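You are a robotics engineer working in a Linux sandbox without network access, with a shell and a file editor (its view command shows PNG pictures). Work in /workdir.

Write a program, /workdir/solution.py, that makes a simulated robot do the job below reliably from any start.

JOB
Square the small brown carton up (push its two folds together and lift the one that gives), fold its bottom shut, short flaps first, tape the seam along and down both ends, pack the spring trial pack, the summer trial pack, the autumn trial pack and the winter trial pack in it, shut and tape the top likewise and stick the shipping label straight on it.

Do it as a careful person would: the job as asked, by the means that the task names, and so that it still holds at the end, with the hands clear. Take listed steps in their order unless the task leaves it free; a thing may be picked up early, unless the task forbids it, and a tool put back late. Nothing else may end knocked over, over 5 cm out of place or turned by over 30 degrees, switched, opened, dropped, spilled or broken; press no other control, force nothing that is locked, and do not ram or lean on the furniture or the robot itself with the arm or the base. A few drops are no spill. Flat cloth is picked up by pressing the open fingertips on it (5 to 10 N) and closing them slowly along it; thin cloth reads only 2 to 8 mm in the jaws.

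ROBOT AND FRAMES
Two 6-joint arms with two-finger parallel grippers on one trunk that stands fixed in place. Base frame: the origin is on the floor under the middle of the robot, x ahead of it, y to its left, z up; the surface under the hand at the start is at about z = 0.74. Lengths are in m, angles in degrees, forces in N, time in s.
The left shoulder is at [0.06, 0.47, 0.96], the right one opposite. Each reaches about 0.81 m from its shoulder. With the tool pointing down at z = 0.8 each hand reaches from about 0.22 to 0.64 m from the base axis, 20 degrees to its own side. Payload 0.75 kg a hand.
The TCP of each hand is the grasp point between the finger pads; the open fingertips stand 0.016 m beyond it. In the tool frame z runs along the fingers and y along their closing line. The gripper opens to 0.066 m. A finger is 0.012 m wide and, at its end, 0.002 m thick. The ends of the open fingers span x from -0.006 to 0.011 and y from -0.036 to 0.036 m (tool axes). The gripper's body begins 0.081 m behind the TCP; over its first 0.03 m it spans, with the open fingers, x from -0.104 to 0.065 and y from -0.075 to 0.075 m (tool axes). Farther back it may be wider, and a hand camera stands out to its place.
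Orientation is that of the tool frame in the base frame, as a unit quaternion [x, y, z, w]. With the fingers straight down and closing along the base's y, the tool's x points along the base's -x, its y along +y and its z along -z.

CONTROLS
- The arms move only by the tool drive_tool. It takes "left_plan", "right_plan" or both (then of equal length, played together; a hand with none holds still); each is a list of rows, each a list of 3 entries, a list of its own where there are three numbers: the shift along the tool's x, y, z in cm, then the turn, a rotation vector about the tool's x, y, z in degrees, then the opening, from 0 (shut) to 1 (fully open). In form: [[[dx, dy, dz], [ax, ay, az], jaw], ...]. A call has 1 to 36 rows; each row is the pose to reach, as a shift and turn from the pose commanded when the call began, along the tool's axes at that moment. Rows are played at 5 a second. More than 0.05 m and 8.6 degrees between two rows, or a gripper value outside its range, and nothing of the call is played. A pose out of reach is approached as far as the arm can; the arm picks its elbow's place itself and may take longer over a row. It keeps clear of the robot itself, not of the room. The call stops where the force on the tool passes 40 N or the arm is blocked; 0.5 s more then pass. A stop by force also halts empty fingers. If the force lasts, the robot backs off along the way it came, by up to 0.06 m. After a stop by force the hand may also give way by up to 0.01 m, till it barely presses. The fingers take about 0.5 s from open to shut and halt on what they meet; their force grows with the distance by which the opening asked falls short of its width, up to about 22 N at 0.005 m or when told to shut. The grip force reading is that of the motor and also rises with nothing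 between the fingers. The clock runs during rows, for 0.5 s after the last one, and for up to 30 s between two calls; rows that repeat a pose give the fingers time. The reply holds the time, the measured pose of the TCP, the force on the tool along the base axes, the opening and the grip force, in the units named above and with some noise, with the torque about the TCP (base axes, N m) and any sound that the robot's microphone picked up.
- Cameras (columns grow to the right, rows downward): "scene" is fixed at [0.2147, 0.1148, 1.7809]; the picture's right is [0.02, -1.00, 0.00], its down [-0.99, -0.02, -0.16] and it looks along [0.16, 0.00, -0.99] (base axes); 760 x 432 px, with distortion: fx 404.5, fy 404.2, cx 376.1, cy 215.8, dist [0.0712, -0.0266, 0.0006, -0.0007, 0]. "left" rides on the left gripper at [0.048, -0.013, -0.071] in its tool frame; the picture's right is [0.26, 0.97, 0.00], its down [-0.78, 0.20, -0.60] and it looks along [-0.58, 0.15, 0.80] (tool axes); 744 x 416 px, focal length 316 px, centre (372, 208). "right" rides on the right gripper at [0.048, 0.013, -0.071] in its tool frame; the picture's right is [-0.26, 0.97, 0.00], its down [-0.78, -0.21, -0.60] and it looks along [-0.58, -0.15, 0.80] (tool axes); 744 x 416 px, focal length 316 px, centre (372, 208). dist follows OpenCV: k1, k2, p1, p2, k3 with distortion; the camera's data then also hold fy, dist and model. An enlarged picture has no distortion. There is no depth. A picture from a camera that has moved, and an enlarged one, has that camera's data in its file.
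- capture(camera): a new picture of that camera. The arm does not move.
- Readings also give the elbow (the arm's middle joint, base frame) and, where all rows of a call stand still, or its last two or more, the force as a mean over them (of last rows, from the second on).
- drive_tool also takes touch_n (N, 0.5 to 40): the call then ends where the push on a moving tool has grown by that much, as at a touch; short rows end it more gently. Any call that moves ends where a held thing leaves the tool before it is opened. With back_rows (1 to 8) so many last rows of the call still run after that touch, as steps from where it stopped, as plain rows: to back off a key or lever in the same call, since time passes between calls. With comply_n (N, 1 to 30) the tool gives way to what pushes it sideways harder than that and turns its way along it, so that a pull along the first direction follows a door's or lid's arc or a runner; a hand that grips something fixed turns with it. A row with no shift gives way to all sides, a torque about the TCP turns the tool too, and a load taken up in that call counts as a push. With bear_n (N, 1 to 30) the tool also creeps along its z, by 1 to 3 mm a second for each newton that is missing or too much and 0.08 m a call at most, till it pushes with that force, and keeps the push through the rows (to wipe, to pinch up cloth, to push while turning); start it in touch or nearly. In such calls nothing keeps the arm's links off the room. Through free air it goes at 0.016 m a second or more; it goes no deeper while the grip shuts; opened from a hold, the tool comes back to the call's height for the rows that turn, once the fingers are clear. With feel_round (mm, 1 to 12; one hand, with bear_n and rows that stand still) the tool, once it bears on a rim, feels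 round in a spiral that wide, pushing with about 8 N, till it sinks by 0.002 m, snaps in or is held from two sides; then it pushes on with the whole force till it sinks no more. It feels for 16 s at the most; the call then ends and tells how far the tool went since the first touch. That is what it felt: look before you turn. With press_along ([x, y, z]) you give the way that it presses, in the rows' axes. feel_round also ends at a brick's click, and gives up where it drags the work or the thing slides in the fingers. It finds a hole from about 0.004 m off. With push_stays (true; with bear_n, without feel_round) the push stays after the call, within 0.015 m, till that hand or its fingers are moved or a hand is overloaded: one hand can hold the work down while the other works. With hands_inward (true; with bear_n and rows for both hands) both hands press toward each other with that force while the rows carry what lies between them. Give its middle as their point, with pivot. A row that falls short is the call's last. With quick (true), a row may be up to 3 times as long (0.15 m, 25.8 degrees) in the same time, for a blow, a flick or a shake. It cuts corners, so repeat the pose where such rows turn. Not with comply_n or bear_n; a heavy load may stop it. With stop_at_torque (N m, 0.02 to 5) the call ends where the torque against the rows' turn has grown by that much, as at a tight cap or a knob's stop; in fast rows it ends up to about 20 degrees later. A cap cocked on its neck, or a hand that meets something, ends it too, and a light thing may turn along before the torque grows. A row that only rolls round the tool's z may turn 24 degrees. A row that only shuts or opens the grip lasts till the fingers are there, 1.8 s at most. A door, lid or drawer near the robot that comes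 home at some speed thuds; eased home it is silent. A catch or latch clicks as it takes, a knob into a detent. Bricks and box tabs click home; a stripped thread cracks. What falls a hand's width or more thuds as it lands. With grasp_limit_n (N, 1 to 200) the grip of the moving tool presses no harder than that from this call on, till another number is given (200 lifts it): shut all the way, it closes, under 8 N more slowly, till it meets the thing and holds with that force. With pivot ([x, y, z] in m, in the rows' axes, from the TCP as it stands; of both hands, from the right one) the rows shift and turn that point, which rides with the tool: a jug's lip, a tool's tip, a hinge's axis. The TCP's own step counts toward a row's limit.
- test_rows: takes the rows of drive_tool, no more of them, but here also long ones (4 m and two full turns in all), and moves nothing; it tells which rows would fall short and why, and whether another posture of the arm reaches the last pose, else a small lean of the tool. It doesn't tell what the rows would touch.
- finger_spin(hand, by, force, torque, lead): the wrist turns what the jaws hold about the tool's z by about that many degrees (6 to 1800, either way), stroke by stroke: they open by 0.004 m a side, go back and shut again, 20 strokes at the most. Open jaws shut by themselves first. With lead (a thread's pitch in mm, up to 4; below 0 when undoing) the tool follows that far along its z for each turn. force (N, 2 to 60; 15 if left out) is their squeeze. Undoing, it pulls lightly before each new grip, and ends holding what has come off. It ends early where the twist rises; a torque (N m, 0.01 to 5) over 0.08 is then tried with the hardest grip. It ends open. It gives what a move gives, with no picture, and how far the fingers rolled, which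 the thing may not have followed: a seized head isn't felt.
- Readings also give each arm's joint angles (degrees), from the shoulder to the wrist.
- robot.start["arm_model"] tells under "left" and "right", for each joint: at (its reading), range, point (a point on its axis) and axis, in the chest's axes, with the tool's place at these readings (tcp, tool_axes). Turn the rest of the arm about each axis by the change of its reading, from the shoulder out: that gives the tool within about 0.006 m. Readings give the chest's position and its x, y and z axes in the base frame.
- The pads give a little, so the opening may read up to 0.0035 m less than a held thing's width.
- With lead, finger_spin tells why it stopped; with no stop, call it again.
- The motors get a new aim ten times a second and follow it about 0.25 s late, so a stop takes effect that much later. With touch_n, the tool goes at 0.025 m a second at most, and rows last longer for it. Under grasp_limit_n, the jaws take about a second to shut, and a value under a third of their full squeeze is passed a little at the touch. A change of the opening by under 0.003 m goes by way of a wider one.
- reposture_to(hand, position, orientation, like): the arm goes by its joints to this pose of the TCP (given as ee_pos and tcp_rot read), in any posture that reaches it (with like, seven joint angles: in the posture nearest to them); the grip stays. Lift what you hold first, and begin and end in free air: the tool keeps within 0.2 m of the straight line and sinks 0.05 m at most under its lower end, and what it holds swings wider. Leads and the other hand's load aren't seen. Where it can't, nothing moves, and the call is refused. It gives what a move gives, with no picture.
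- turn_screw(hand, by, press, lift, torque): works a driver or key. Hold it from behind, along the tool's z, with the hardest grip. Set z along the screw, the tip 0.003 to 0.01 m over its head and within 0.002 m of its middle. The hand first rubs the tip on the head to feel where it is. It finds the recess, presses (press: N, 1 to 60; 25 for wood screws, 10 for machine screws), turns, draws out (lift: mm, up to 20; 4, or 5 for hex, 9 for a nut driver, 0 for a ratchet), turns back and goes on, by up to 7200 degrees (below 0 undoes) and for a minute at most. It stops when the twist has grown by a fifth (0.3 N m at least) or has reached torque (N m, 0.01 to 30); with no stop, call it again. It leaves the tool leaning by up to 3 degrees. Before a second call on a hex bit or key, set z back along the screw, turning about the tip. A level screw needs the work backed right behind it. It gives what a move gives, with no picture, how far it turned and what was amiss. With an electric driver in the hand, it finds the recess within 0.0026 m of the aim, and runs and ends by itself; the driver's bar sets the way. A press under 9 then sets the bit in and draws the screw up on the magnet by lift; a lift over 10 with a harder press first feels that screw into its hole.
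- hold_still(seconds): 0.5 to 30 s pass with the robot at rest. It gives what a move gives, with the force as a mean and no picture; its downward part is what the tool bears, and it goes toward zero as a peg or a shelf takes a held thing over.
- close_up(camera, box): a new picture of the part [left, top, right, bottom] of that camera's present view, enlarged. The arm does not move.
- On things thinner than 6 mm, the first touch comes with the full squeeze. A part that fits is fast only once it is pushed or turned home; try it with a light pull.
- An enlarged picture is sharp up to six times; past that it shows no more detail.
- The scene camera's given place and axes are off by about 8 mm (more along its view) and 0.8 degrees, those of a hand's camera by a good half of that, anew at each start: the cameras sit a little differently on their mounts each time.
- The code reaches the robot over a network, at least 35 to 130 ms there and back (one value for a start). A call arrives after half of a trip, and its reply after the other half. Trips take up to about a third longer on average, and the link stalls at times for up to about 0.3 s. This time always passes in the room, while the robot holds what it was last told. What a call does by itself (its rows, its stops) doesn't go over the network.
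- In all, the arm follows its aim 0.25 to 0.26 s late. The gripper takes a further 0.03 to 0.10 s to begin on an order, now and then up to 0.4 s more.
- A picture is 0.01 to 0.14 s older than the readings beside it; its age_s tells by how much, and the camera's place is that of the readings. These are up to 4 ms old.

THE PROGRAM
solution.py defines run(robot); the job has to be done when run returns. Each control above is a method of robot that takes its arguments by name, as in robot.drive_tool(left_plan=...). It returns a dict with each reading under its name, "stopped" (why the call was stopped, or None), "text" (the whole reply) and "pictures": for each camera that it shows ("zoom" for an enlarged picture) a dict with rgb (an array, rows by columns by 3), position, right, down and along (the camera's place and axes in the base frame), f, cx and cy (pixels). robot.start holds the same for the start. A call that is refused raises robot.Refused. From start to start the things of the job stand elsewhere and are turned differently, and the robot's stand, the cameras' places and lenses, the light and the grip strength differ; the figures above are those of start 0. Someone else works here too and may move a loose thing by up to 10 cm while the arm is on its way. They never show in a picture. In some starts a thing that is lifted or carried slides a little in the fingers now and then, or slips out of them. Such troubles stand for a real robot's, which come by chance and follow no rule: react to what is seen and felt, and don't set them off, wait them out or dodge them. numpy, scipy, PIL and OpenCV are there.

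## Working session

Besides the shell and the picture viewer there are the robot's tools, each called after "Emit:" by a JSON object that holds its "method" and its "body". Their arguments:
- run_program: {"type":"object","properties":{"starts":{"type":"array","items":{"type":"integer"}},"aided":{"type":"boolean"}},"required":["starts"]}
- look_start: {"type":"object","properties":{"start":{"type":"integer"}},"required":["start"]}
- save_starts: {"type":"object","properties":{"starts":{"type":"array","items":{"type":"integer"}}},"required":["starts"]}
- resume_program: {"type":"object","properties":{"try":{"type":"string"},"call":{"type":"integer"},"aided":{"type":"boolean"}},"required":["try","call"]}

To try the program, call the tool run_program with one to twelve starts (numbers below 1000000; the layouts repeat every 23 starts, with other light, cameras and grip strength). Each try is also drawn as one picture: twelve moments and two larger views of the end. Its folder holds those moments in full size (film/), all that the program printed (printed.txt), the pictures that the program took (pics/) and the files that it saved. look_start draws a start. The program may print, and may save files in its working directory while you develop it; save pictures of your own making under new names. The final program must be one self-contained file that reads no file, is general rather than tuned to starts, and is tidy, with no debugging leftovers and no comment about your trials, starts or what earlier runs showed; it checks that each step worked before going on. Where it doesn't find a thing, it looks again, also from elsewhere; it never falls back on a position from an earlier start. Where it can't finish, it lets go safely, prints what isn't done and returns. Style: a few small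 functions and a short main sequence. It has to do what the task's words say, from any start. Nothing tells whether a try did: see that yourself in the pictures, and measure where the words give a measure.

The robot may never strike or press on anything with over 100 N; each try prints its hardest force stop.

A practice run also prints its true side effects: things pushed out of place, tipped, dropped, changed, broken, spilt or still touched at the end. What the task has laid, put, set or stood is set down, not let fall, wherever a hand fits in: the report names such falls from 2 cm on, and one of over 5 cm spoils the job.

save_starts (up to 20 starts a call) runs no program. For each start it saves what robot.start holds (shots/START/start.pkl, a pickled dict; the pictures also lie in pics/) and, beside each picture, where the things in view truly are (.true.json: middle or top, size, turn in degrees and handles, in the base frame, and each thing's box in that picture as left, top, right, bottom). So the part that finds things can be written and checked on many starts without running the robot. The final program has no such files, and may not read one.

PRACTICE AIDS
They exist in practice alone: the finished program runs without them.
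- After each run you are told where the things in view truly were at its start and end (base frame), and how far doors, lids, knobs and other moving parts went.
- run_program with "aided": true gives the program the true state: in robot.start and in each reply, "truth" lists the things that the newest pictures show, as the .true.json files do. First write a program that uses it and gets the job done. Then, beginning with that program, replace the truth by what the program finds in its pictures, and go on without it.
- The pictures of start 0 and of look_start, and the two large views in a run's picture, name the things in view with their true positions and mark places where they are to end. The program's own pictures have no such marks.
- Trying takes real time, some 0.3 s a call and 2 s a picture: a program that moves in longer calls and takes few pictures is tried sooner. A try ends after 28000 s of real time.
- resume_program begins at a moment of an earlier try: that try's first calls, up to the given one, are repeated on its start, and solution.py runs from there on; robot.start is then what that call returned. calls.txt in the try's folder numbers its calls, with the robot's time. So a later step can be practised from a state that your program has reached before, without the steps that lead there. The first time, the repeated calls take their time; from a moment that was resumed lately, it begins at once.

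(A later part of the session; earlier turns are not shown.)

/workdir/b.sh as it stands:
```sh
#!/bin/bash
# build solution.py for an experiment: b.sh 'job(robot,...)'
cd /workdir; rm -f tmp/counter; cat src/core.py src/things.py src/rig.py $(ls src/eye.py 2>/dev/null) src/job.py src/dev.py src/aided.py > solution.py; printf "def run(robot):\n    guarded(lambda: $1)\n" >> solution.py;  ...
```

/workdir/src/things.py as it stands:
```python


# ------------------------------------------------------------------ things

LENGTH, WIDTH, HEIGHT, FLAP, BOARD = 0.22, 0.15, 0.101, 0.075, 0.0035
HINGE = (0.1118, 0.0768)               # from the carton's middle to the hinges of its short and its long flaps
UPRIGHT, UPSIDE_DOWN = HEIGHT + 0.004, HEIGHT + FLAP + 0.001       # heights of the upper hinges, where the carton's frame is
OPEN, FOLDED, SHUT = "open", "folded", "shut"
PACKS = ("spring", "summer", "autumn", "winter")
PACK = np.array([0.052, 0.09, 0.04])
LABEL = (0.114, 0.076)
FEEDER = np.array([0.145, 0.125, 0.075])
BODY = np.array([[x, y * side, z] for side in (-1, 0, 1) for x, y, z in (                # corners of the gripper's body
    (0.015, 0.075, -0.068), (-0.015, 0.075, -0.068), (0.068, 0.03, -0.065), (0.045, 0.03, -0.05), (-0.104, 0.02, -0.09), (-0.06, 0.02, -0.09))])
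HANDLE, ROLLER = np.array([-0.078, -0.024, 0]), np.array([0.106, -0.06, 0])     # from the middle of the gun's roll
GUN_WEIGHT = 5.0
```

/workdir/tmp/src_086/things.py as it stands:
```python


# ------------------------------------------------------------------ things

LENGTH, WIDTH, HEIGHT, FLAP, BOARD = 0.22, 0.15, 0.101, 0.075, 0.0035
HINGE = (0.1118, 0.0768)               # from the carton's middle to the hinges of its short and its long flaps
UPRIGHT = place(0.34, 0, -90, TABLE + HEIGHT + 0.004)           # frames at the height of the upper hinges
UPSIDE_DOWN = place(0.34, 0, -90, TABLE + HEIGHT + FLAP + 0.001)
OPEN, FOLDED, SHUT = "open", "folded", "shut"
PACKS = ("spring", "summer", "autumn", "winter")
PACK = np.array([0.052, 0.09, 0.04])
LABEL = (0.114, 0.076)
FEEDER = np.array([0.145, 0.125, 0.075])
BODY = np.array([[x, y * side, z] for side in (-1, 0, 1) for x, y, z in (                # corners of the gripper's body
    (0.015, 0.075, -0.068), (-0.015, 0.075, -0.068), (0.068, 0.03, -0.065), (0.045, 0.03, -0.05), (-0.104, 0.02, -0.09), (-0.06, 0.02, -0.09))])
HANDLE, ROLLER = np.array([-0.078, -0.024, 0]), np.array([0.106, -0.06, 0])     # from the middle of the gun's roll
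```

```bash
cd /workdir && sed -n 421,820p src/job.py
```

```text
    C, angle = eye.tube(changed=True)
    if angle < 9:
        push_folds(rig, eye)
        C, angle = eye.tube(changed=True)
    if 9 <= angle < 65:
        overbend(rig, eye, C, angle)
        C, angle = eye.tube(changed=True)
    if angle < 65:
        raise Failed("the carton has sprung back")


def stand_up(rig, eye):
    """Take the squared carton by its two near short flaps and stand it up with these flaps on top."""
    def middle():
        C, angle = eye.tube()
        return C @ shift(0.085 * cosd(angle), 0, 0.076)

    def grip(side, M, back=0.0, jaw=0.0):
        lean = np.interp(eye.edge, [0.27, 0.315], [55, 68])
        return M @ finger([mirror(side) * 0.11, -0.095, 0.015], 90 + 12 * mirror(side), lean) @ shift(0, 0, -back), jaw

    M = approach(rig, middle, middle(), lambda s, M: grip(s, lifted(M, 0.1), 0.07)[0])
    both(rig, grip, (lifted(M, 0.022), 0.045, 1.0))
    both(rig, grip, (lifted(M, 0.005), 0, 1.0), step=0.012)
    rig.move(0.0, 0.0)
    if min(rig.width(s) for s in SIDES) < 0.001:
        raise Failed("a short flap is not between the fingers")
    foot = FLAP + HEIGHT / 2
    goal = shift(0, -0.018, foot) @ site(eye, *FOLDING) @ turn(Z, -3)
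    swing = [lifted(T, TABLE + 0.03 + foot * sind(a) + WIDTH / 2 * cosd(a) - T[2, 3]) @ turn(X, -a)
             for T, a in zip(between(M, goal, 1, 1, 6), range(15, 91, 15))]
    both(rig, grip, (lifted(M, 0.04),), *[(T,) for T in swing], step=0.015, angle=5)
    eye.standing = lifted(goal, UPSIDE_DOWN - foot)
    both(rig, grip, (lifted(goal, 0.003) @ turn(X, -90),), step=0.008)
    rig.move(1.0, 1.0)
    both(rig, grip, (shift(-0.012, 0, 0.05) @ goal @ turn(X, -82), 0.015, 1.0), step=0.015)
    park(rig)


def stand_on_end(rig, eye):
    if eye.standing is None:
        stand_up(rig, eye)
    eye.box(OPEN)


# -------------------------------------------------------- moving the carton

def upright(B):
    return B[2, 3] < TABLE + UPRIGHT + 0.01


def bring(rig, eye, state, goal, reach=0.02, angle=7):
    """Pinch the carton by its end walls and shift it until it stands at the goal; returns where it stands."""
    squeeze, up = (0.02, 0.006) if eye.packed else (0.013, 0.015)

    def pinch(side, B, inset, up=0.0):
        lean, swing, roll = (42, np.interp(eye.edge, [0.26, 0.32], [15, 26]), 180) if side == "right" else (30, 0, 0)
        wall = [mirror(side) * (HINGE[0] + BOARD / 2 - inset), 0, 0]
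        return B @ shift(0, 0, up - HEIGHT / 2) @ turn(X, swing) @ finger(wall, inward(side), lean, roll)

    B = eye.box(state)[0]
    goal = aim = lifted(site(eye, *goal), B[2, 3] - TABLE)
    for _ in range(3):
        if close(B, goal, reach, angle):
            return B
        B = approach(rig, lambda: eye.box(state)[0], B, lambda s, B: pinch(s, B, -0.04, 0.11))
        both(rig, pinch, (B, -0.025))
        both(rig, pinch, (B, squeeze), step=0.008)
        both(rig, pinch, *[(T, squeeze, up) for T in [B] + between(B, aim, 1, 10)], (aim, squeeze), step=0.012, angle=5)
        both(rig, pinch, (aim, 0), (aim, -0.028), step=0.008)
        both(rig, pinch, (aim, -0.028, 0.1))
        park(rig)
        B = eye.box(state, aim)[0]
        aim = shift(np.clip(goal[:3, 3] - B[:3, 3], -0.02, 0.02) / 2) @ goal
    if not close(B, goal, 2 * reach, 2 * angle):
        raise Failed("the carton has not followed the hands")
    return B


def roll_over(rig, eye):
    """Pinch the end walls between the shut fingertips, lift the carton and roll it onto its taped bottom."""
    def pinch(side, M, angle, inset=0.018):
        wall = [mirror(side) * (HINGE[0] + BOARD / 2 - inset), 0, 0]
        return M @ turn(X, -angle) @ finger(wall, inward(side), 90 - 38 * cosd(angle), 90 * mirror(side))

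    B = bring(rig, eye, SHUT, FOLDING)
    B = approach(rig, lambda: eye.box(SHUT)[0], B, lambda s, B: pinch(s, lifted(B, 0.044), 0, -0.045), 0.0)
    start, end = B @ shift(0, -0.003, -0.061), shift(-0.005, 0.035, 0.07) @ site(eye, *FOLDING)
    high = lifted(end, 0.105)
    both(rig, pinch, (start, 0, -0.025))
    both(rig, pinch, (start, 0), step=0.008)
    both(rig, pinch, (lifted(start, 0.025), 0), (high, 0), step=0.02)
    both(rig, pinch, *[(high, a) for a in np.linspace(0, 180, 27)[1:]], angle=8.5)
    eye.standing = lifted(end, UPRIGHT - 0.07)
    both(rig, pinch, (lifted(end, 0.03), 180), step=0.02)
    both(rig, pinch, (end, 180), (end, 180, 0), (end, 180, -0.025), step=0.008)
    both(rig, pinch, (lifted(end, 0.17), 180, -0.05))
    park(rig)


def turn_over(rig, eye):
    if not upright(eye.standing):
        roll_over(rig, eye)
    if eye.tape_on_top(eye.box(OPEN)[0]).mean() > 0.7:
        eye.standing = lifted(eye.standing, UPSIDE_DOWN - UPRIGHT)
        raise Failed("the carton has not turned with the hands")


# ------------------------------------------------------------------- flaps

def edge_grip(side, B, angle, u=0.085, jaw=0.0):
    """A hand on its own end of a long flap that is folded by the angle: the left takes the far flap."""
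    m = mirror(side)
    return B @ shift(0, -m * HINGE[1], 0) @ turn(X, -m * angle) @ finger([m * u, 0, 0.05], inward(side), 78, 180), jaw


def fold_short_flaps(rig, eye, B, give):
    """Push both short flaps down; the right hand, astride the near long flap, then rolls that over them."""
    def left(B, u, z, jaw=1.0):
        return B @ finger([-u, 0.03 - jaw * JAW / 2, z], 0, 55, 180), jaw

    def right(B, u, z, jaw=1.0, angle=0):
        return B @ shift(0, -HINGE[1], z) @ turn(X, -angle) @ finger([u, 0, 0.0003 * angle], 180, 48, 180), jaw

    def push(side, B, a, up=0.0, out=0.0):
        u, z = HINGE[0] + out - 0.04 * sind(a) + 0.004 * cosd(a), 0.04 * cosd(a) + 0.004 * sind(a) - 0.005
        return (left if side == "left" else right)(B, u, z + up)

    B = approach(rig, lambda: eye.box(OPEN)[0], B, lambda s, B: push(s, B, 0, 0.09, 0.035)[0])
    both(rig, push, (B, 0, 0.01, 0.025))
    both(rig, push, (B, 0, 0.008), (B, 25, 0.005), (B, 50), (B, 75, -0.002), (B, 90, -0.01), step=0.008); eye.note("short")
    rig.move([left(B, 0.07, -0.011, j) for j in (0.8, 0.6, 0.4, 0.2, 0, 0)] + [left(B, 0.066, -0.018 - give, 0)],
             [right(B, 0.073, -0.007 - give, j) for j in (0.85, 0.7, 0.55, 0.4, 0.25, 0.16)] + [right(B, 0.074, -0.012 - give, 0.16)], step=0.008)
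    rig.go("right", right(B, 0.074, -0.015 - give, 0.16, 32), right(B, 0.074, -0.01 - give, 0.16, 50), 0.05, step=0.008, angle=5); eye.note("tucked")
    rig.go("left", left(B, 0.085, 0.015, 0), left(B, 0.14, 0.04, 0), step=0.015)
    return B, [right(B, 0.074, -0.012 - give, 0.12, 34), right(B, 0.074, -0.005, 0.16, 18), right(B, 0.08, 0.012, 0.4, 18)]


def fold_long_flaps(rig, eye, B, far, unroll):
    """Roll both long flaps down by their ends, so that their creases give."""
    def grips(side, *angles):
        return [edge_grip(side, B, a) for a in angles]

    rig.go("left", edge_grip("left", B, far, 0.145, 0.8), step=0.015)
    rig.go("left", edge_grip("left", B, far, jaw=0.8), 0.0, step=0.012)
    if not 0.001 < rig.width("left") < 0.012:
        raise Failed("the far long flap is not between the fingers")
    rig.go("left", *grips("left", *np.linspace(far, 42, 5)[1:]), step=0.008, angle=6)
    rig.move(grips("left", 50, 55), unroll + [edge_grip("right", B, 18, 0.088, 0.55), 0.0], step=0.012); eye.note("out")
    rig.move(grips("left", 55, 55, 55, 65, 75, 88), grips("right", 20, 35, 50, 62, 74, 88), step=0.008, angle=6); eye.note("near")
    both(rig, edge_grip, (B, 65), (B, 42), (B, 40, 0.085, 0.35), (B, 40, 0.145, 0.35), step=0.012)
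    rig.move(**{s: (lifted(edge_grip(s, B, 20, 0.15)[0], 0.05), 1.0) for s in SIDES})
    park(rig)


def fold_flaps(rig, eye):
    """Fold the flaps that are on top, the short ones first; the long ones spring back halfway and hold them."""
    bring(rig, eye, OPEN, FOLDING, 0.05, 14)
    B, (_, far) = eye.box(OPEN)
    B, unroll = fold_short_flaps(rig, eye, B, 0.0 if upright(B) else 0.006)
    fold_long_flaps(rig, eye, B, far, unroll)
    if min(eye.box(FOLDED)[1]) < 26:
        raise Failed("the flaps have not stayed folded")


# -------------------------------------------------------------------- tape

def gun_grip(G):
    """The pose and posture that take the gun's handle, turned a little where that keeps the wrist off its limits."""
    options = []
    for by in range(-20, 21, 4):
        T = turn(Z, by, apply(G, HANDLE)) @ G @ holding(42)
        for near in ([0, 0, 90, 50, -30, 130], [0, 0, 90, 130, 30, 50]):
            q = [np.array(near, float)]
            for h in (0, 0.04, 0.08, 0.12):
                q.append(joints("right", lifted(T, h), q[-1]) if q[-1] is not None else None)
            if q[-1] is not None and q[1][3] > 0 and q[1][5] > -10:
                options.append((min(20, *[min(margin(p), abs(p[4])) for p in q[1:]]) - 0.4 * abs(by), T, q[3]))
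    if not options:
        raise Failed("the tape gun is out of reach")
    return max(options, key=lambda o: o[0])[1:]


def holding(droop):
    """The tool's pose in the gun's frame."""
    return tool(HANDLE, [sind(droop), 0, -cosd(droop)], x=X)


def take_gun(rig, eye):
    """Lift the tape gun by its handle; returns the pose in which it lay, one clear of the table, and the joint angles there."""
    for _ in range(4):
        G = eye.gun()
        T, q = gun_grip(G)
        rig.repose("right", lifted(T, 0.08), q)
        if eye.gun_stays(G):
            break
        rig.repose("right", rig.rest["right"], posture("right", rig.rest["right"]))
    else:
        raise Failed("the tape gun does not stay where it was seen")
    settle(rig, "right", lifted(T, 0.05))
    rig.go("right", lifted(rig.aim["right"], -0.05), step=0.012)
    rig.go("right", 0.0); eye.note("grasp")
    if not 0.017 < rig.width("right") < 0.027:
        raise Failed("the tape gun's handle is not between the fingers")
    rig.load, away = ("right", "the tape gun"), (T[:3, 3] - shoulder("right")) * [1, 1, 0]
    high = shift(0.2 * Z - unit(away) * max(0, np.linalg.norm(away) - 0.4)) @ T
    rig.go("right", lifted(T, 0.06), step=0.01)
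    rig.go("right", high, step=0.02)
    return T, high, rig.angles("right")


def return_gun(rig, T, high, q):
    rig.glide(right=(high, joints("right", high, q)), rate=6)
    rig.go("right", lifted(T, 0.08), lifted(T, 0.04), step=0.02)
    rig.load = None
    rig.go("right", lifted(T, -0.003), None, step=0.006)
    rig.go("right", 1.0)
    rig.go("right", lifted(T, 0.12), step=0.015)
    rig.repose("right", rig.rest["right"], posture("right", rig.rest["right"]))


class Roller:
    """The tape gun in the right hand, steered by its roller in the carton's frame."""

    def __init__(self, rig, B):
        self.rig, self.B, self.sag = rig, B, np.array([0, 0, 0.012])
        self.roller = apply(inv(holding(45)), ROLLER)

    def pose(self, p, pitch):
        """The tool's pose that has the roller at p and the gun pitched forward by so many degrees."""
        T = self.B @ turn(Y, pitch) @ tool([0, 0, 0], -Y, x=-Z) @ holding(45)
        return shift(apply(self.B, p) - apply(T, self.roller)) @ T

    def now(self):
        return apply(inv(self.B) @ self.rig.pose("right"), self.roller)

    def to(self, u, z, pitch, tries=2, step=0.012):
        """Go through free air to a place in the seam's plane, correcting for the arm's sag."""
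        for k in range(tries + 1):
            self.rig.go("right", self.pose(self.sag + [u, 0, z], pitch), step=step, angle=6)
            error = [u, 0, z] - self.now()
            if np.abs(error).max() > 0.045:
                raise Failed("the tape gun is caught")
            if np.abs(error).max() < 0.004 or k == tries:
                break
            self.sag = np.clip(self.sag + 0.7 * error, -0.025, 0.03)

    def stroke(self, start, end, pitches, normal, force, side=0.0):
        """Press the roller on a face of the carton and roll it along; returns how often the tape was heard to unroll."""
        rig, start, end = self.rig, np.array([start[0], side, start[1]]), np.array([end[0], side, end[1]])
        way, length, out = unit(end - start), np.linalg.norm(end - start), self.B[:3, :3] @ normal
        self.to(*(start + 0.016 * normal)[::2], pitches[0])
        soft = give("right", rig.angles("right"), out) @ out
        aim, done, rips, pressed = start + self.sag - (0.004 + 0.8 * force * soft) * normal, 0.0, 0, False
        for _ in range(8 + int(length / 0.008)):
            rig.go("right", self.pose(aim, np.interp(done, [0, length], pitches)), step=0.008, angle=5)
            rips += len(re.findall(r"\brip\b", rig.last["text"]))
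            at, missing = self.now() - start, force - (rig.force("right") + GUN_WEIGHT * Z) @ out
            done, pressed = at @ way, pressed or missing < 3; self.note(aim - start, at, missing)
            if done > length - 0.002 or at @ normal < -0.03:
                break
            if (aim - start - at) @ way > 0.06:
                raise Failed("the tape gun is caught")
            aim = aim + pressed * min(0.015, length - done + 0.002) * way - 0.5 * np.clip(missing, -8, 8) * soft * normal - 0.5 * at[1] * Y
        self.to(*(start + min(done, length) * way + 0.016 * normal)[::2], pitches[1], 0)
        return rips

    def note(self, *a):
        pass

    def tape(self, start, end, pitches, normal, force, rips):
        """Go over a stretch until the tape has taken all along it."""
        for side in (0, 0.006, -0.006):
            rips -= self.stroke(start, end, pitches, normal, force + 500 * abs(side), side); log("    rips missing", rips)
            if rips <= 0:
                return
        raise Failed("the tape does not take")


def hold_shut(rig, eye, B):
    """Press one long flap flat with each hand, then hold both with the left fingers astride the seam."""
    def press(side, B, v, z, jaw=0.0):
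        m = mirror(side)
        return B @ (finger([0.03, -v, z], 165, 28, 180) if m > 0 else finger([-0.065, v, z], 0, 36)), jaw

    B = approach(rig, lambda: eye.box(FOLDED)[0], B, lambda s, B: press(s, B, 0.05, 0.11)[0], 0.0)
    both(rig, press, (B, 0.05, 0.06))
    both(rig, press, (B, 0.048, 0.03), (B, 0.041, 0.01), (B, 0.039, 0.002), step=0.007)
    bear(rig, 17, left=-Z, right=-Z); eye.note("pressed")
    rig.go("left", press("left", B, 0.036, 0.02), *[press("left", B, 0.036 * (1 - j), 0.02, j) for j in (0.25, 0.5, 0.75, 1)],
           press("left", B, 0, -0.002, 1.0), step=0.008)
    bear(rig, 18, left=-Z)
    rig.go("right", press("right", B, 0.036, 0.01), press("right", B, 0.04, 0.09), step=0.015)
    park(rig, "right")
    B, flaps = eye.box(SHUT)
    if min(flaps) < 76:
        raise Failed("the long flaps are not pressed flat")
    return B


def lay_tape(rig, eye, gun):
    """Roll the tape up the right end wall, along the seam and down the left end wall."""
    wall, top = HINGE[0] + BOARD / 2 + 0.0115, 0.0135
    gun.to(wall + 0.035, -0.055, 20, 0, 0.02)
    gun.tape((wall, -0.055), (wall, -0.006), (20, 20), X, 12, 3)
    gun.to(wall + 0.012, top + 0.016, 16, 0)
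    gun.tape((0.105, top), (0.012, top), (12, -8), Z, 14, 5)
    rig.go("left", lifted(rig.aim["left"], 0.07), step=0.008)
    aside = gun.B @ finger([-0.03, 0.052, 0.015], -65, 50)
    rig.go("left", (lifted(aside, 0.025), 0.0))
    settle(rig, "left", aside)
    rig.go("left", lifted(rig.aim["left"], -0.03), step=0.006)
    bear(rig, 18, left=-Z); eye.note("half", gun)
    gun.tape((0.02, top), (-0.104, top), (-8, -15), Z, 14, 6)
    gun.to(-0.115, top + 0.014, -30, 0)
    gun.to(-0.143, 0.012, -60, 0); eye.note("round", gun)
    gun.tape((-wall, -0.008), (-wall, -0.055), (-60, -60), -X, 12, 3); eye.note("down", gun)
    gun.to(-0.15, -0.055, -60, 0)
    gun.to(-0.16, 0.07, -45, 0, 0.015)


def tape_seam(rig, eye):
    B = hold_shut(rig, eye, bring(rig, eye, FOLDED, TAPING, 0.018, 5))
    home, gun = take_gun(rig, eye), Roller(rig, B)
    try:
        T = gun.pose([0.17, 0, 0.05], 10)
        rig.glide(right=(T, joints("right", T, EASY)), rate=6)
        lay_tape(rig, eye, gun)
    finally:
        rig.go("left", lifted(rig.pose("left"), 0.08), step=0.012)
        park(rig, "left")
        if rig.load:
            u = gun.now()[0]
            gun.to(u + 0.02 * np.sign(u), 0.09, -20, 0, 0.02)
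            gun.to(0.17, 0.08, 5, 0, 0.03)
            return_gun(rig, *home)
    B, flaps = eye.box(SHUT); log("  tape", ''.join('#' if t else '.' for t in eye.tape_on_top(B)))
    if min(flaps) < 80 or eye.tape_on_top(B).mean() < 0.85:
        raise Failed("the tape does not cover the seam")


# ------------------------------------------------------------------- label

def take_label(rig, eye):
    """Pinch the end of the label that stands out of the feeder and draw the label off."""
    def pinch(L, x, z=0.0):
        return L @ finger([x - LABEL[0] / 2, 0, z], 0, 70, -90)

    L = eye.label()
    for _ in range(4):
        rig.fly(pinch(L, -0.05, 0.08), jaw=0.6)
        L, before = eye.label(), L
        if close(L, before, 0.015, 6):
            break
    rig.go("left", pinch(L, -0.025))
    off = settle(rig, "left", pinch(L, -0.025))
    rig.go("left", off @ pinch(L, 0.018), 0.0, step=0.01); eye.note("pinched")
    rig.go("left", off @ pinch(L, -0.045, 0.015), off @ pinch(L, -0.1, 0.06), off @ pinch(L, -0.11, 0.16), step=0.01)


def stick_label(rig, eye):
    """Lay the label along the top, hold it down with the right hand while the left lets go, and rub it on."""
    B = eye.box(SHUT)[0]
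    L = B @ shift(0, 0.028, BOARD / 2)

    def hold(x, z):
        return L @ finger([0.018 - LABEL[0] / 2 + x, 0, z], 0, 70, -90)

    def rub(x, y, z, jaw=0.6):
        return L @ finger([x, y, z], 180, 25, 180), jaw

    take_label(rig, eye)
    rig.fly(hold(0.02, 0.1))
    off = settle(rig, "left", hold(0.02, 0.085)); eye.note("hover")
    rig.go("left", off @ hold(0.02, 0.06), off @ hold(0.006, 0.03), off @ hold(0, 0.008), step=0.006); eye.note("laid")
    rig.fly(right=rub(0.035, 0, 0.08)[0], jaw=0.6)
    rig.go("right", rub(0.035, 0, 0.02))
    rig.go("right", rub(0.035, 0, -0.012), rub(0.015, 0, -0.012), step=0.006); eye.note("held")
    rig.go("left", 0.2, off @ hold(-0.04, 0.006), step=0.005); eye.note("out")
    rig.go("left", off @ hold(-0.1, 0.03), (off @ hold(-0.095, -0.03), 0.0), off @ hold(-0.072, -0.03), step=0.015); eye.note("alone")
    for jaw, start in ((0.6, 0.015), (0.25, 0.05), (0.95, 0.05)):
        rig.go("right", rub(start, 0, -0.012, jaw), rub(-0.058, 0, -0.012, jaw), rub(-0.058, 0, 0.025, jaw), rub(0.05, 0, 0.025, jaw), step=0.01); eye.note("rubbed")
    rig.move([off @ hold(-0.1, -0.03), off @ hold(-0.1, 0.1)], rub(0.05, 0, 0.08))
    park(rig); eye.note("end")
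    B = eye.box(SHUT)[0]
    L = eye.fit_label(eye.view(block(B, [LENGTH, WIDTH, 0])), B @ shift(0, 0.028, BOARD / 2), 0.01)
    if L is None:
        raise Failed("the label is not on the carton")
    print("The label lies %.1f degrees off the carton's length." % abs(heading((inv(B) @ L)[:3, 0])))


# --------------------------------------------------------------------- job

STEPS = ([("getting the bearings", get_bearings)] + [("making room", set_aside, name) for name in PACKS]
         + [("squaring the carton up", square_up), ("standing it on end", stand_on_end),
            ("folding the bottom", fold_flaps), ("taping the bottom", tape_seam),
            ("turning it over", turn_over), ("opening the top", spread_flap)]
         + [("packing the %s pack" % name, pack, name) for name in PACKS]
         + [("folding the top", fold_flaps), ("taping the top", tape_seam), ("sticking the label on", stick_label)])
```

```bash
cd /workdir && cat src/dev.py src/aided.py tmp/lib.py tmp/hist.py tmp/ed.py
```

```text
# ================= development only
import pickle, time, os, sys, json, copy, glob
np.set_printoptions(precision=4, suppress=True, linewidth=200)
LOG=open('log.txt','a') if os.path.basename(os.path.dirname(os.getcwd()))=='runs' else sys.stdout
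def log(*a):
    print(*a,file=LOG); LOG.flush()
def print(*a,**k):
    import builtins; builtins.print(*a,**k)
    if not k and LOG is not sys.stdout: log('PRINT',*a)
class Spy:
    def __init__(s,robot):
        s.g=None; s.eye=None; s.r=robot; s.start=robot.start; s.Refused=robot.Refused; s.n=0; s.truth={}; s.now={}; s.note(robot.start)
    def note(s,r):
        if 'truth' in r:
            s.now={t['name'].replace('small brown carton','C').strip():t for t in r['truth']}
            s.truth.update(s.now)
    def __getattr__(s,name):
        f=getattr(s.r,name)
        def call(**kw):
            if s.g is not None and s.n: snap(s.g,str(s.n))
            r=f(**kw); s.n+=1; s.note(r)
            lines=[l for l in r['text'].split('\n') if not l.strip().startswith(('clock','left_','right_','chest','left j','right j','stops so far')) and l.strip() and 'times; it has' not in l and not (l.startswith('heard: rip') and 'snap' not in l)]
            if (r.get('stopped') and 'as much as was asked' not in r['stopped']) or (not r.get('stopped') and lines and name not in('capture','close_up')): log('  #%d %s:'%(s.n,name),str(r.get('stopped') or '')[:90],'|',' / '.join(l[:200] for l in lines if l not in str(r.get('stopped')) and str(r.get('stopped')) not in l))
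            if name in('capture','close_up') and s.eye is not None:
                pic=dict(r['pictures']['zoom' if name=='close_up' else kw['camera']]); pic['rgb']=cv2.imencode('.png',pic['rgb'],[cv2.IMWRITE_PNG_COMPRESSION,1])[1]
                fr=sys._getframe(1); tags=[]
                while fr and len(tags)<1:
                    if fr.f_code.co_name not in('look','view','hand_view','find','area','search','from_above','<lambda>'): tags.append(fr.f_code.co_name)
                    fr=fr.f_back
                os.makedirs('data',exist_ok=True)
                pickle.dump(dict(tag=tags[0],camera=kw['camera'],pic=pic,now=s.now,truth=dict(s.truth),last={a:b for a,b in s.g.last.items() if a not in('pictures','truth')},bias=s.g.bias,eye=eye_state(s.eye)),open('data/%04d_%s_%s.pkl'%(s.n,tags[0],kw['camera'] if name=='capture' or kw['camera']!='scene' else 'zoom'),'wb'))
            return r
        return call
Rig.warn=lambda s,side,worst,B,q: worst<0 and log('  LIMIT',side,round(worst,1),B[:3,3],q.round(0))
def eye_state(e):
    d={k:v for k,v in e.__dict__.items() if k!='rig'}
    if 'whole' in d: d['whole']={k:v for k,v in d['whole'].__dict__.items() if k not in('rgb','light','chroma','hidden')}
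    return d
def show(g,h,tag=''):
    P=g.pose(h); A=g.aim[h]
    log(tag,h[0],'#%d t%.0f'%(g.robot.n,g.last['clock']),'p',P[:3,3],'e',((P-A)[:3,3]*1000).round(0),rotvec(P@inv(A)).round(1),'F',g.force(h),'M',g.last[h+'_moment'],'w',g.width(h),'q',g.angles(h).round(0))
def snap(g,name):
    os.makedirs('ck',exist_ok=True)
    d={k:v for k,v in g.__dict__.items() if k!='robot'}
    d['last']={k:v for k,v in d['last'].items() if k!='pictures'}; d['aim']=g.aim
    pickle.dump((d,eye_state(g.robot.eye) if g.robot.eye else None,g.robot.n,g.robot.truth),open('ck/%s.pkl'%name,'wb'))
def begin(robot,run=None,name=None):
    spy=Spy(robot)
    if run is None:
        g=Rig(spy); eye=Seen(g); g.k=0; g.task=''
    else:
        d,e,n,truth=pickle.load(open(glob.glob('/workdir/runs/%s*/ck/%s.pkl'%(run,name))[0],'rb')); d.pop('aim'); g=Rig.__new__(Rig); g.__dict__.update(d); g.robot=spy; spy.n=n; spy.truth={**truth,**spy.truth}
        eye=Seen.__new__(Seen); eye.__dict__.update(e); eye.rig=g; w=View.__new__(View); w.__dict__.update(e['whole']); eye.whole=w
        log('resumed at',n,'clock',g.last['clock'],robot.start.get('clock'))
    spy.g=g; spy.eye=eye; return g,eye
def CF(g):
    t=g.robot.truth
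    if 'C' in g.robot.now or 'C inside' not in g.robot.now:
        c=t['C']; return shift(c['centre'][0],c['centre'][1],0.74)@turn(Z,c['yaw'])
    c=t['C inside']; return shift(c['top'][0],c['top'][1],0.74)@turn(Z,c['yaw'])@shift(0,0.045,0)
def twall(g):
    t=g.robot.now
    for k in('C left wall','C right wall'):
        if k in t: return t[k]['now']
    if 'C back wall' in t: return 180-t['C back wall']['now']
    return g.robot.truth['C left wall']['now']
def BF(g):
    t=g.robot.now
    if 'C' in t:
        c=t['C']; up=c['centre'][2]>0.83; a=twall(g)
        return place(c['centre'][0],c['centre'][1],c['yaw'],0.917 if up else 0.845)@shift(0.075*cosd(a),0.0768*sind(a) if up else -0.0768*sind(a),0)
    t=t.get('C inside') or g.robot.truth['C inside']
    return place(t['top'][0],t['top'][1],t['yaw'],0.917 if t['top'][2]>0.88 else 0.845)
def tflaps(g):
    up=BF(g)[2,3]>0.88; w='bottom' if up else 'top'
    return [round(g.robot.truth.get('C %s %s flap'%(n,w),{}).get('now',0)) for n in ('front' if up else 'back','back' if up else 'front','left','right')]
def TP(g,name):
    t=g.robot.truth[name]; return place(t['centre'][0],t['centre'][1],t['yaw'])
def GF(g):
    t=g.robot.truth['red tape gun']; return place(t['centre'][0],t['centre'][1],t['yaw'],0.769)@shift(0.036,0.008,0)
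def gun_true(g):
    t=g.robot.truth['red tape gun']; c=np.array(t['centre']); d=np.array(t['handles'][0])-c
    y=(g.pose('right')@inv(holding(45)))[:3,1]
    A=tool(c,d,y=y); R=tool([-0.036,-0.008,0],[-0.0943,-0.0167,0],y=Y)
    return A@inv(R)
def dump(g,*keys):
    for k,v in sorted(g.robot.now.items()):
        if k.startswith(keys or 'C'): log('   ',k,{a:b for a,b in v.items() if a not in('name','box','moves','shut_open','handles','size')})
def variant(options):
    import fcntl
    with open('/workdir/tmp/counter','a+') as f:
        fcntl.flock(f,fcntl.LOCK_EX); f.seek(0); n=len(f.read()); f.write('x')
    v=options[n%len(options)]; log('VARIANT',v,time.strftime('%H:%M:%S')); return v
class Dry:
    """kinematic stand-in for the robot"""
    Refused=Exception; n=0
    def __init__(s,aim=None,q=None):
        s.aim=aim or {h:finger([0.27,-0.43*mirror(h),1.02],0,10) for h in SIDES}; s.q=q or {h:joints(h,s.aim[h],np.array([0,0,90,0,60,0.])) for h in SIDES}
        s.w={h:0.066 for h in SIDES}; s.t=0; s.verbose=False; s.start=s.reply()
    def reply(s):
        r={'clock':s.t,'text':'','stopped':None,'pictures':{}}
        for h in SIDES:
            r.update({h+'_ee_pos':s.aim[h][:3,3].tolist(),h+'_tcp_rot':Rotation.from_matrix(s.aim[h][:3,:3]).as_quat().tolist(),h+'_joint angles':np.insert(s.q[h],2,0).tolist(),h+'_gripper_width':s.w[h],h+'_ft_force':[0,0,0],h+'_moment':[0,0,0]})
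        return r
    def drive_tool(s,**kw):
        out=''
        for h in SIDES:
            rows=kw.get(h+'_plan')
            if not rows: continue
            n=len(rows)
            A=s.aim[h]; worst=99; fast=0; low=99
            for d,a,j in rows:
                T=A@twist([*(np.array(d)/100),*a]); q=joints(h,T,s.q[h]); worst=min(worst,margin(q))
                if q is not None: fast=max(fast,np.abs(q-s.q[h]).max()); s.q[h]=q; low=min(low,q[2])
            s.aim[h]=T; s.w[h]=j*JAW
            out+=' %s m%.0f f%.0f e%.0f %s'%(h[0],worst,fast,low,s.q[h].round(0).astype(int))
        s.t+=n/5+0.5; print('  dry t%.0f'%s.t,out); return s.reply()
    def reposture_to(s,hand,position,orientation,like):
        T=shift(position); T[:3,:3]=Rotation.from_quat(orientation).as_matrix(); s.aim[hand]=T; s.q[hand]=joints(hand,T,np.delete(like,2)); print('  repose',hand,s.q[hand].round(0)); return s.reply()
    def capture(s,**k): return s.reply()
    close_up=hold_still=capture
def dry(): return Rig(Dry())
def diff(A,B,period=360): return '(%.0f %.0f %.1f)'%(*(1000*(A-B)[:2,3]),wrap(heading(A[:3,0])-heading(B[:3,0]),period))
def safe(f):
    def h(*a,**k):
        try: f(*a,**k)
        except (KeyError,IndexError) as e: log('   (no truth)',repr(e))
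    return h
def at3(T): return '%.3f %.3f %.0f'%tuple(numbers(T))
class Seen(Eye):
    """the real eye, with its answers logged beside the truth"""
    def watch(s,f,report,*a,**k):
        t=time.process_time()
        try: r=f(s,*a,**k)
        except Failed:
            log('  NOT SEEN',f.__name__,'#%d'%s.rig.robot.n,'match %.2f'%getattr(s,'match',0)); raise
        safe(lambda: log('  %s #%d'%(f.__name__,s.rig.robot.n),report(s.rig,r),'m%.2f'%getattr(s,'match',0),'%.1fs'%(time.process_time()-t)))(); return r
    def tube(s,**k): return s.watch(Eye.tube,lambda g,r:'%s a%.0f true a%.0f err %s'%(at3(r[0]),r[1],twall(g),diff(r[0],CF(g))),**k)
    def box(s,*a): return s.watch(Eye.box,lambda g,r:'%s %s f%s true %s w%.0f t%s err %s'%(a[0],at3(r[0]),np.round(r[1]).astype(int),tflaps(g),twall(g),g.robot.now.get('C',{}).get('tilt'),diff(r[0],BF(g))),*a)
    def pack(s,n): return s.watch(Eye.pack,lambda g,r:'%s %s %s err %s tilt %s'%(n,at3(r[0]),'' if (r[1]==PACK).all() else r[1],diff(r[0],TP(g,n+' trial pack'),180),g.robot.truth[n+' trial pack']['tilt']),n)
    def gun(s): return s.watch(Eye.gun,lambda g,r:'%s err %s'%(at3(r),diff(r,GF(g))))
    def label(s): return s.watch(Eye.label,lambda g,r:'%s err %s'%(at3(r),diff(r,TP(g,'shipping label')@turn(Z,90),180)))
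    def in_carton(s,n): return s.watch(Eye.in_carton,lambda g,r:'%s %s at %s tilt %s'%(n,r,apply(inv(BF(g)),g.robot.truth[n+' trial pack']['centre']).round(3),g.robot.truth[n+' trial pack']['tilt']),n)
    def find_edge(s):
        Eye.find_edge(s); log('  edge %.3f'%s.edge,'cam',s.whole.camera[:3,3],'rest',s.rig.rest['right'][:2,3])
    def trim_wrist(s,side):
        Eye.trim_wrist(s,side); log('  bias',side,s.rig.bias[side].round(1))
    @safe
    def note(s,tag,gun=None):
        g=s.rig; t=g.robot.truth
        if not NOTES or not t: return
        F=[g.force(h).round(0).astype(int) for h in SIDES]
        if tag=='grasp': s.view(gun_shape(GF(g)),0.05); log('    grasp',apply(inv(GF(g)),g.pose('right')[:3,3])-HANDLE,g.width('right')); return
        if not isinstance(tag,str): s.view(tube_shape(*s.lying),0.06); log('   ',tag,'#%d'%g.robot.n,round(twall(g)),at3(CF(g)),*F); return
        s.view(block(s.standing,[0.24,0.2,0]),0.06); B=BF(g); x=''
        if gun: G=inv(B)@gun_true(g); x='roller %s phi %.0f read %s'%(apply(G,ROLLER).round(3),heading([-G[2,0],-G[0,0]]),gun.now().round(3))
        elif 'label' in g.task:
            l=t['shipping label']; x='label %s %s %s'%(apply(inv(B),l['centre']).round(3),round(wrap(l['yaw']+90-heading(B[:3,0]))),l['tilt'])
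        log('   ',tag,'#%d'%g.robot.n,at3(B),tflaps(g),*F,x)
NOTES=1
def roller_note(s,aim,at,missing):
    g=s.rig; x=''; rips=len(re.findall(r"\brip\b",g.last['text']))
    if NOTES>1:
        g.robot.eye.view(block(s.B,[0.24,0.2,0]),0.06); G=inv(BF(g))@gun_true(g); x='true %s phi %.0f'%((1000*apply(G,ROLLER)).round().astype(int),heading([-G[2,0],-G[0,0]]))
    log('      #%d'%g.robot.n,'read',(1000*s.now()).round().astype(int),'lead',(1000*(aim-at)).round().astype(int),'miss %.0f'%missing,x,'RIP '*rips)
Roller.note=roller_note
def job(robot,run=None,ck=None,stop=None,tries=3,notes=1,skip=()):
    global NOTES; NOTES=notes
    g,eye=begin(robot,run,ck)
    for k,(what,step,*a) in list(enumerate(STEPS))[g.k:stop]:
        if k in skip: continue
        g.task=what; g.k=k; snap(g,'s%d'%k); log('==',k,what,'call',g.robot.n,'t',g.last['clock'])
        try: persist(g,eye,step,*a,tries=tries)
        except (Failed,robot.Refused) as e: log('GAVE UP',what,e); return g,eye
    g.k=k+1; snap(g,'s%d'%(k+1)); log('FINISHED call',g.robot.n,'t',g.last['clock']); return g,eye
def guarded(f):
    import traceback
    try: f()
    except Exception as e: log('CRASH',repr(e)[:300],' < '.join('%s:%d'%(t.name,t.lineno) for t in traceback.extract_tb(e.__traceback__)[::-1][:8]))
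import sys,os,glob,pickle,json
os.chdir('/workdir')
exec(''.join(open('src/%s.py'%n).read() for n in ('core','things','rig','eye','job') if os.path.exists('src/%s.py'%n)))
np.set_printoptions(precision=4, suppress=True, linewidth=200)
def log(*a): print(*a)
def load(f):
    d=pickle.load(open(f,'rb')); d['pic']=dict(d['pic']); d['pic']['rgb']=cv2.imdecode(d['pic']['rgb'],1); d['f']=f; d['n']=int(os.path.basename(f)[:4])
    for k in('position','right','down','along'): d['pic'][k]=np.array(d['pic'][k],float)
    return d
def files(run,pat='*'): return sorted(glob.glob('runs/%s/data/*%s*.pkl'%(run,pat)))
def proj(pic,P,E=np.eye(4)):
    """E: correction applied to the points (true base -> the camera's nominal world)"""
    d=apply(E,P)-pic['position']
    x=d@pic['right']/(d@pic['along']); y=d@pic['down']/(d@pic['along'])
    if 'dist' in pic:
        k1,k2,p1,p2,k3=pic['dist']; r2=x*x+y*y; s=1+k1*r2+k2*r2*r2+k3*r2**3
        x,y=x*s+2*p1*x*y+p2*(r2+2*x*x),y*s+p1*(r2+2*y*y)+2*p2*x*y
    return np.stack([pic['cx']+pic['f']*x,pic['cy']+pic.get('fy',pic['f'])*y],-1)
def rpose(last,s):
    T=shift(last[s+'_ee_pos']); T[:3,:3]=Rotation.from_quat(last[s+'_tcp_rot']).as_matrix(); return T
def rq(last,s): return np.delete(np.array(last[s+'_joint angles'],float),2)
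CUBE=np.array([[a,b,c] for a in(-.5,.5) for b in(-.5,.5) for c in(-.5,.5)])
def corr(v,c): return shift(c)@twist(v)@shift(-c)
def truecam(run,verbose=False):
    fn='runs/%s/truecam.npy'%run
    if os.path.exists(fn) and not verbose: return np.load(fn)
    obs=[]; k=run.split('start')[1]
    pic=json.load(open('shots/%s/pics/000_scene.json'%k))
    for a in('position','right','down','along'): pic[a]=np.array(pic[a],float)
    for t in json.load(open('shots/%s/pics/000_scene.true.json'%k))['things']:
        if 'box' in t and len(t.get('size',''))==3 and t.get('tilt',0)<=2 and t['name'] not in('red tape gun','leaflet'):
            obs.append((pic,apply(place(*t['centre'][:2],t['yaw'],t['centre'][2]),CUBE*t['size']),np.array(t['box'],float),t['name']))
    c=obs[0][0]['position']
    def res(v):
        E=corr(v,c); r=[]
        for pic,P,b,n in obs:
            uv=proj(pic,P,E); e=(np.r_[uv.min(0),uv.max(0)]-b)/pic['f']*1000*np.linalg.norm(P[0]-c)
            e[(b<=1)|(b>=np.array([757,429,757,429]))]=0; r.append(e)
        return np.r_[np.concatenate(r),v[:3]/0.008,v[3:]/0.6]
    s=least_squares(res,np.zeros(6),loss='cauchy',f_scale=1.5,x_scale=[.01,.01,.01,1,1,1])
    if verbose: print(run,len(obs),s.x,'med',np.median(np.abs(s.fun)).round(2),'shift at table',(1000*(apply(corr(s.x,c),[0.38,0,0.85])-[0.38,0,0.85])).round(1),'cam',c)
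    if verbose>1: print(np.c_[s.fun[:-6].reshape(-1,4).round(1)],[o[3] for o in obs])
    np.save(fn,corr(s.x,c)); return corr(s.x,c)
def montage(ims,cols,w=400,fn='tmp/a.png'):
    ims=[cv2.resize(i,(w,int(w*ims[0].shape[0]/ims[0].shape[1])),interpolation=cv2.INTER_AREA) for i in ims]
    while len(ims)%cols: ims.append(ims[0]*0)
    cv2.imwrite(fn,np.vstack([np.hstack(ims[i:i+cols]) for i in range(0,len(ims),cols)])[...,::-1])
def shot(k):
    d=pickle.load(open('shots/%s/start.pkl'%k,'rb')); pic=dict(d['pictures']['scene'])
    for a in('position','right','down','along'): pic[a]=np.array(pic[a],float)
    T={t['name'].replace('small brown carton','C').strip():t for t in json.load(open('shots/%s/pics/000_scene.true.json'%k))['things']}
    return d,pic,T
SHOTS=sorted(int(os.path.basename(p)) for p in glob.glob('shots/*'))
def calibrated(run):
    fn='runs/%s/cal.pkl'%run
    if os.path.exists(fn): return pickle.load(open(fn,'rb'))
    O=[]
    for f in files(run,'calleft')+files(run,'calright'):
        d=load(f); s=d['tag'][3:]; T=rpose(d['last'],s); v=View(d['pic'],tint=(0,1)); o=v.camera[:3,3]
        if np.linalg.norm(np.cross(unit(T[:3,3]-o),T[:3,2]))<0.5: continue
        p,sc=v.wedge(apply(T,finger_shape(0)),0.035); p=p+v.project(apply(T,TIP*Z))
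        if sc>0.62: O.append((s,rq(d['last'],s),T,v,p))
    def res(x):
        E=inv(corr(x[:6],o)); r=[(v.project(apply(E@biased(s,T,x[6:12] if s=='left' else x[12:],q),TIP*Z))-p)/v.scale(T[:3,3])*2000 for s,q,T,v,p in O]
        return np.r_[np.ravel(r),x[:3]/0.007,x[3:6]/0.55,x[6:]/np.tile([.85,.3,.4,1.5,1.3,1.5],2)]
    s=least_squares(res,np.zeros(18),loss='soft_l1',x_scale=np.r_[[.01]*3,[1]*15]); print(run,len(O),'rms',np.sqrt(np.mean(s.fun[:-18]**2)).round(2),'max',np.abs(s.fun[:-18]).max().round(1),(s.x[:3]*1000).round(0),s.x[3:].round(1))
    E=corr(s.x[:6],o); r=(E,{'left':s.x[6:12],'right':s.x[12:]},View(load(files(run,'cal0')[0])['pic'],E).table_colour()); pickle.dump(r,open(fn,'wb')); return r
def getview(run,d):
    E,b,tint=calibrated(run); v=View(d['pic'],E,tint)
    for s in SIDES: v.hide(bulk(s,rq(d['last'],s))); v.hide([[*apply(rpose(d['last'],s),[0,y*d['last'][s+'_gripper_width'],z]),r] for y in(-.5,.5) for z,r in((0,0.02),(-0.035,0.03))])
    return v,tint
def draw(v,parts,txt='',votes=None):
    im=v.rgb.copy() if votes is None else cv2.cvtColor(np.uint8(127+127*np.clip(votes,-1,1)),cv2.COLOR_GRAY2RGB)
    for p in v.project(parts): cv2.polylines(im,[cv2.convexHull(np.int32(p*16))],True,(255,0,255),1,cv2.LINE_AA,4)
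    cv2.putText(im,txt,(4,24),0,.8,(255,255,0),2); return im
RUNS=[r[5:] for r in sorted(glob.glob('runs/086_*'))]
class Off(Eye):
    def __init__(s,views,tint): s.views=list(views); s.tint=tint; s.packed=set()
    def view(s,points=None,margin=0): return s.views[0] if points is None else s.views[-1]
    def hand_view(s,side): return s.views[-1]
def twall(t):
    for k in('C left wall','C right wall'):
        if k in t: return t[k]['now']
    if 'C back wall' in t: return 180-t['C back wall']['now']
def tC(t):
    if 'C' in t: c=t['C']; return place(*c['centre'][:2],c['yaw'])
    c=t['C inside']; return place(*c['top'][:2],c['yaw'])@shift(0,0.045,0)
def tB(t):
    if 'C' in t:
        c=t['C']; up=c['centre'][2]>0.83; a=twall(t) or 90
        return place(c['centre'][0],c['centre'][1],c['yaw'],0.917 if up else 0.845)@shift(0.075*cosd(a),0.0768*sind(a) if up else -0.0768*sind(a),0)
    t=t['C inside']; return place(t['top'][0],t['top'][1],t['yaw'],0.917 if t['top'][2]>0.88 else 0.845)
def tflaps(d):
    up=tB(d['now'])[2,3]>0.88; w='bottom' if up else 'top'
    return [round(d['truth'].get('C %s %s flap'%(n,w),{}).get('now',0)) for n in ('front' if up else 'back','right','back' if up else 'front','left')]
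def getview(d):
    """the View as the program had it"""
    e=d['eye']; cam=d['camera']
    if cam=='scene':
        v=View(d['pic'],e['error'],e['tints']['scene'])
        for s in SIDES:
            T=biased(s,rpose(d['last'],s),d['bias'][s],rq(d['last'],s))
            v.hide(bulk(s,rq(d['last'],s))); v.hide([[*apply(T,[0,y*d['last'][s+'_gripper_width'],z]),0.02-z/3] for y in(-.5,.5) for z in(0,-0.035)])
    else:
        R=rpose(d['last'],cam); v=View(d['pic'],biased(cam,R,d['bias'][cam],rq(d['last'],cam))@inv(R),e['tints'].get(cam)); v.hidden[:]=1
    return v
import pickle,sys,glob,numpy as np
from scipy.spatial.transform import Rotation as R
np.set_printoptions(precision=3,suppress=True,linewidth=200)
run,side,a,b=sys.argv[1],sys.argv[2],int(sys.argv[3]),int(sys.argv[4])
for n in range(a,b+1):
    try: d=pickle.load(open(glob.glob('runs/%s*/ck/%d.pkl'%(run,n))[0],'rb'))[0]
    except Exception as e: continue
    l=d['last']
    for h in (['left','right'] if side=='b' else ['left' if side=='l' else 'right']):
        A=d['sent'][h]; p=np.array(l[h+'_ee_pos']); Rm=R.from_quat(l[h+'_tcp_rot']).as_matrix()
        print(n,h[0],'t%.0f'%l['clock'],p,'e',((p-A[:3,3])*1000).round(0),R.from_matrix(Rm@A[:3,:3].T).as_rotvec(degrees=True).round(0),'F',np.round(l[h+'_ft_force']),'w%.3f'%l[h+'_gripper_width'],np.round(np.delete(l[h+'_joint angles'],2)).astype(int),(l['stopped'] or '')[:40])
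class Ed:
    def __init__(s,name): s.f='/workdir/src/%s.py'%name; s.s=open(s.f).read()
    def sub(s,a,b):
        assert s.s.count(a)==1,(s.s.count(a),a)
        s.s=s.s.replace(a,b); return s
    def cut(s,a,b,new):
        assert s.s.count(a)==1,(s.s.count(a),a)
        i=s.s.index(a); j=s.s.index(b,i) if b else len(s.s)
        s.s=s.s[:i]+new+s.s[j:]; return s
    def save(s): open(s.f,'w').write(s.s)
```

```bash
cd /workdir && ./b.sh 'job(robot,stop=9,notes=2)' && nproc && df -h . | tail -1
```

```text
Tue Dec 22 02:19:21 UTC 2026
2
/dev/vda        252G  4.9G   77G   7% /
```

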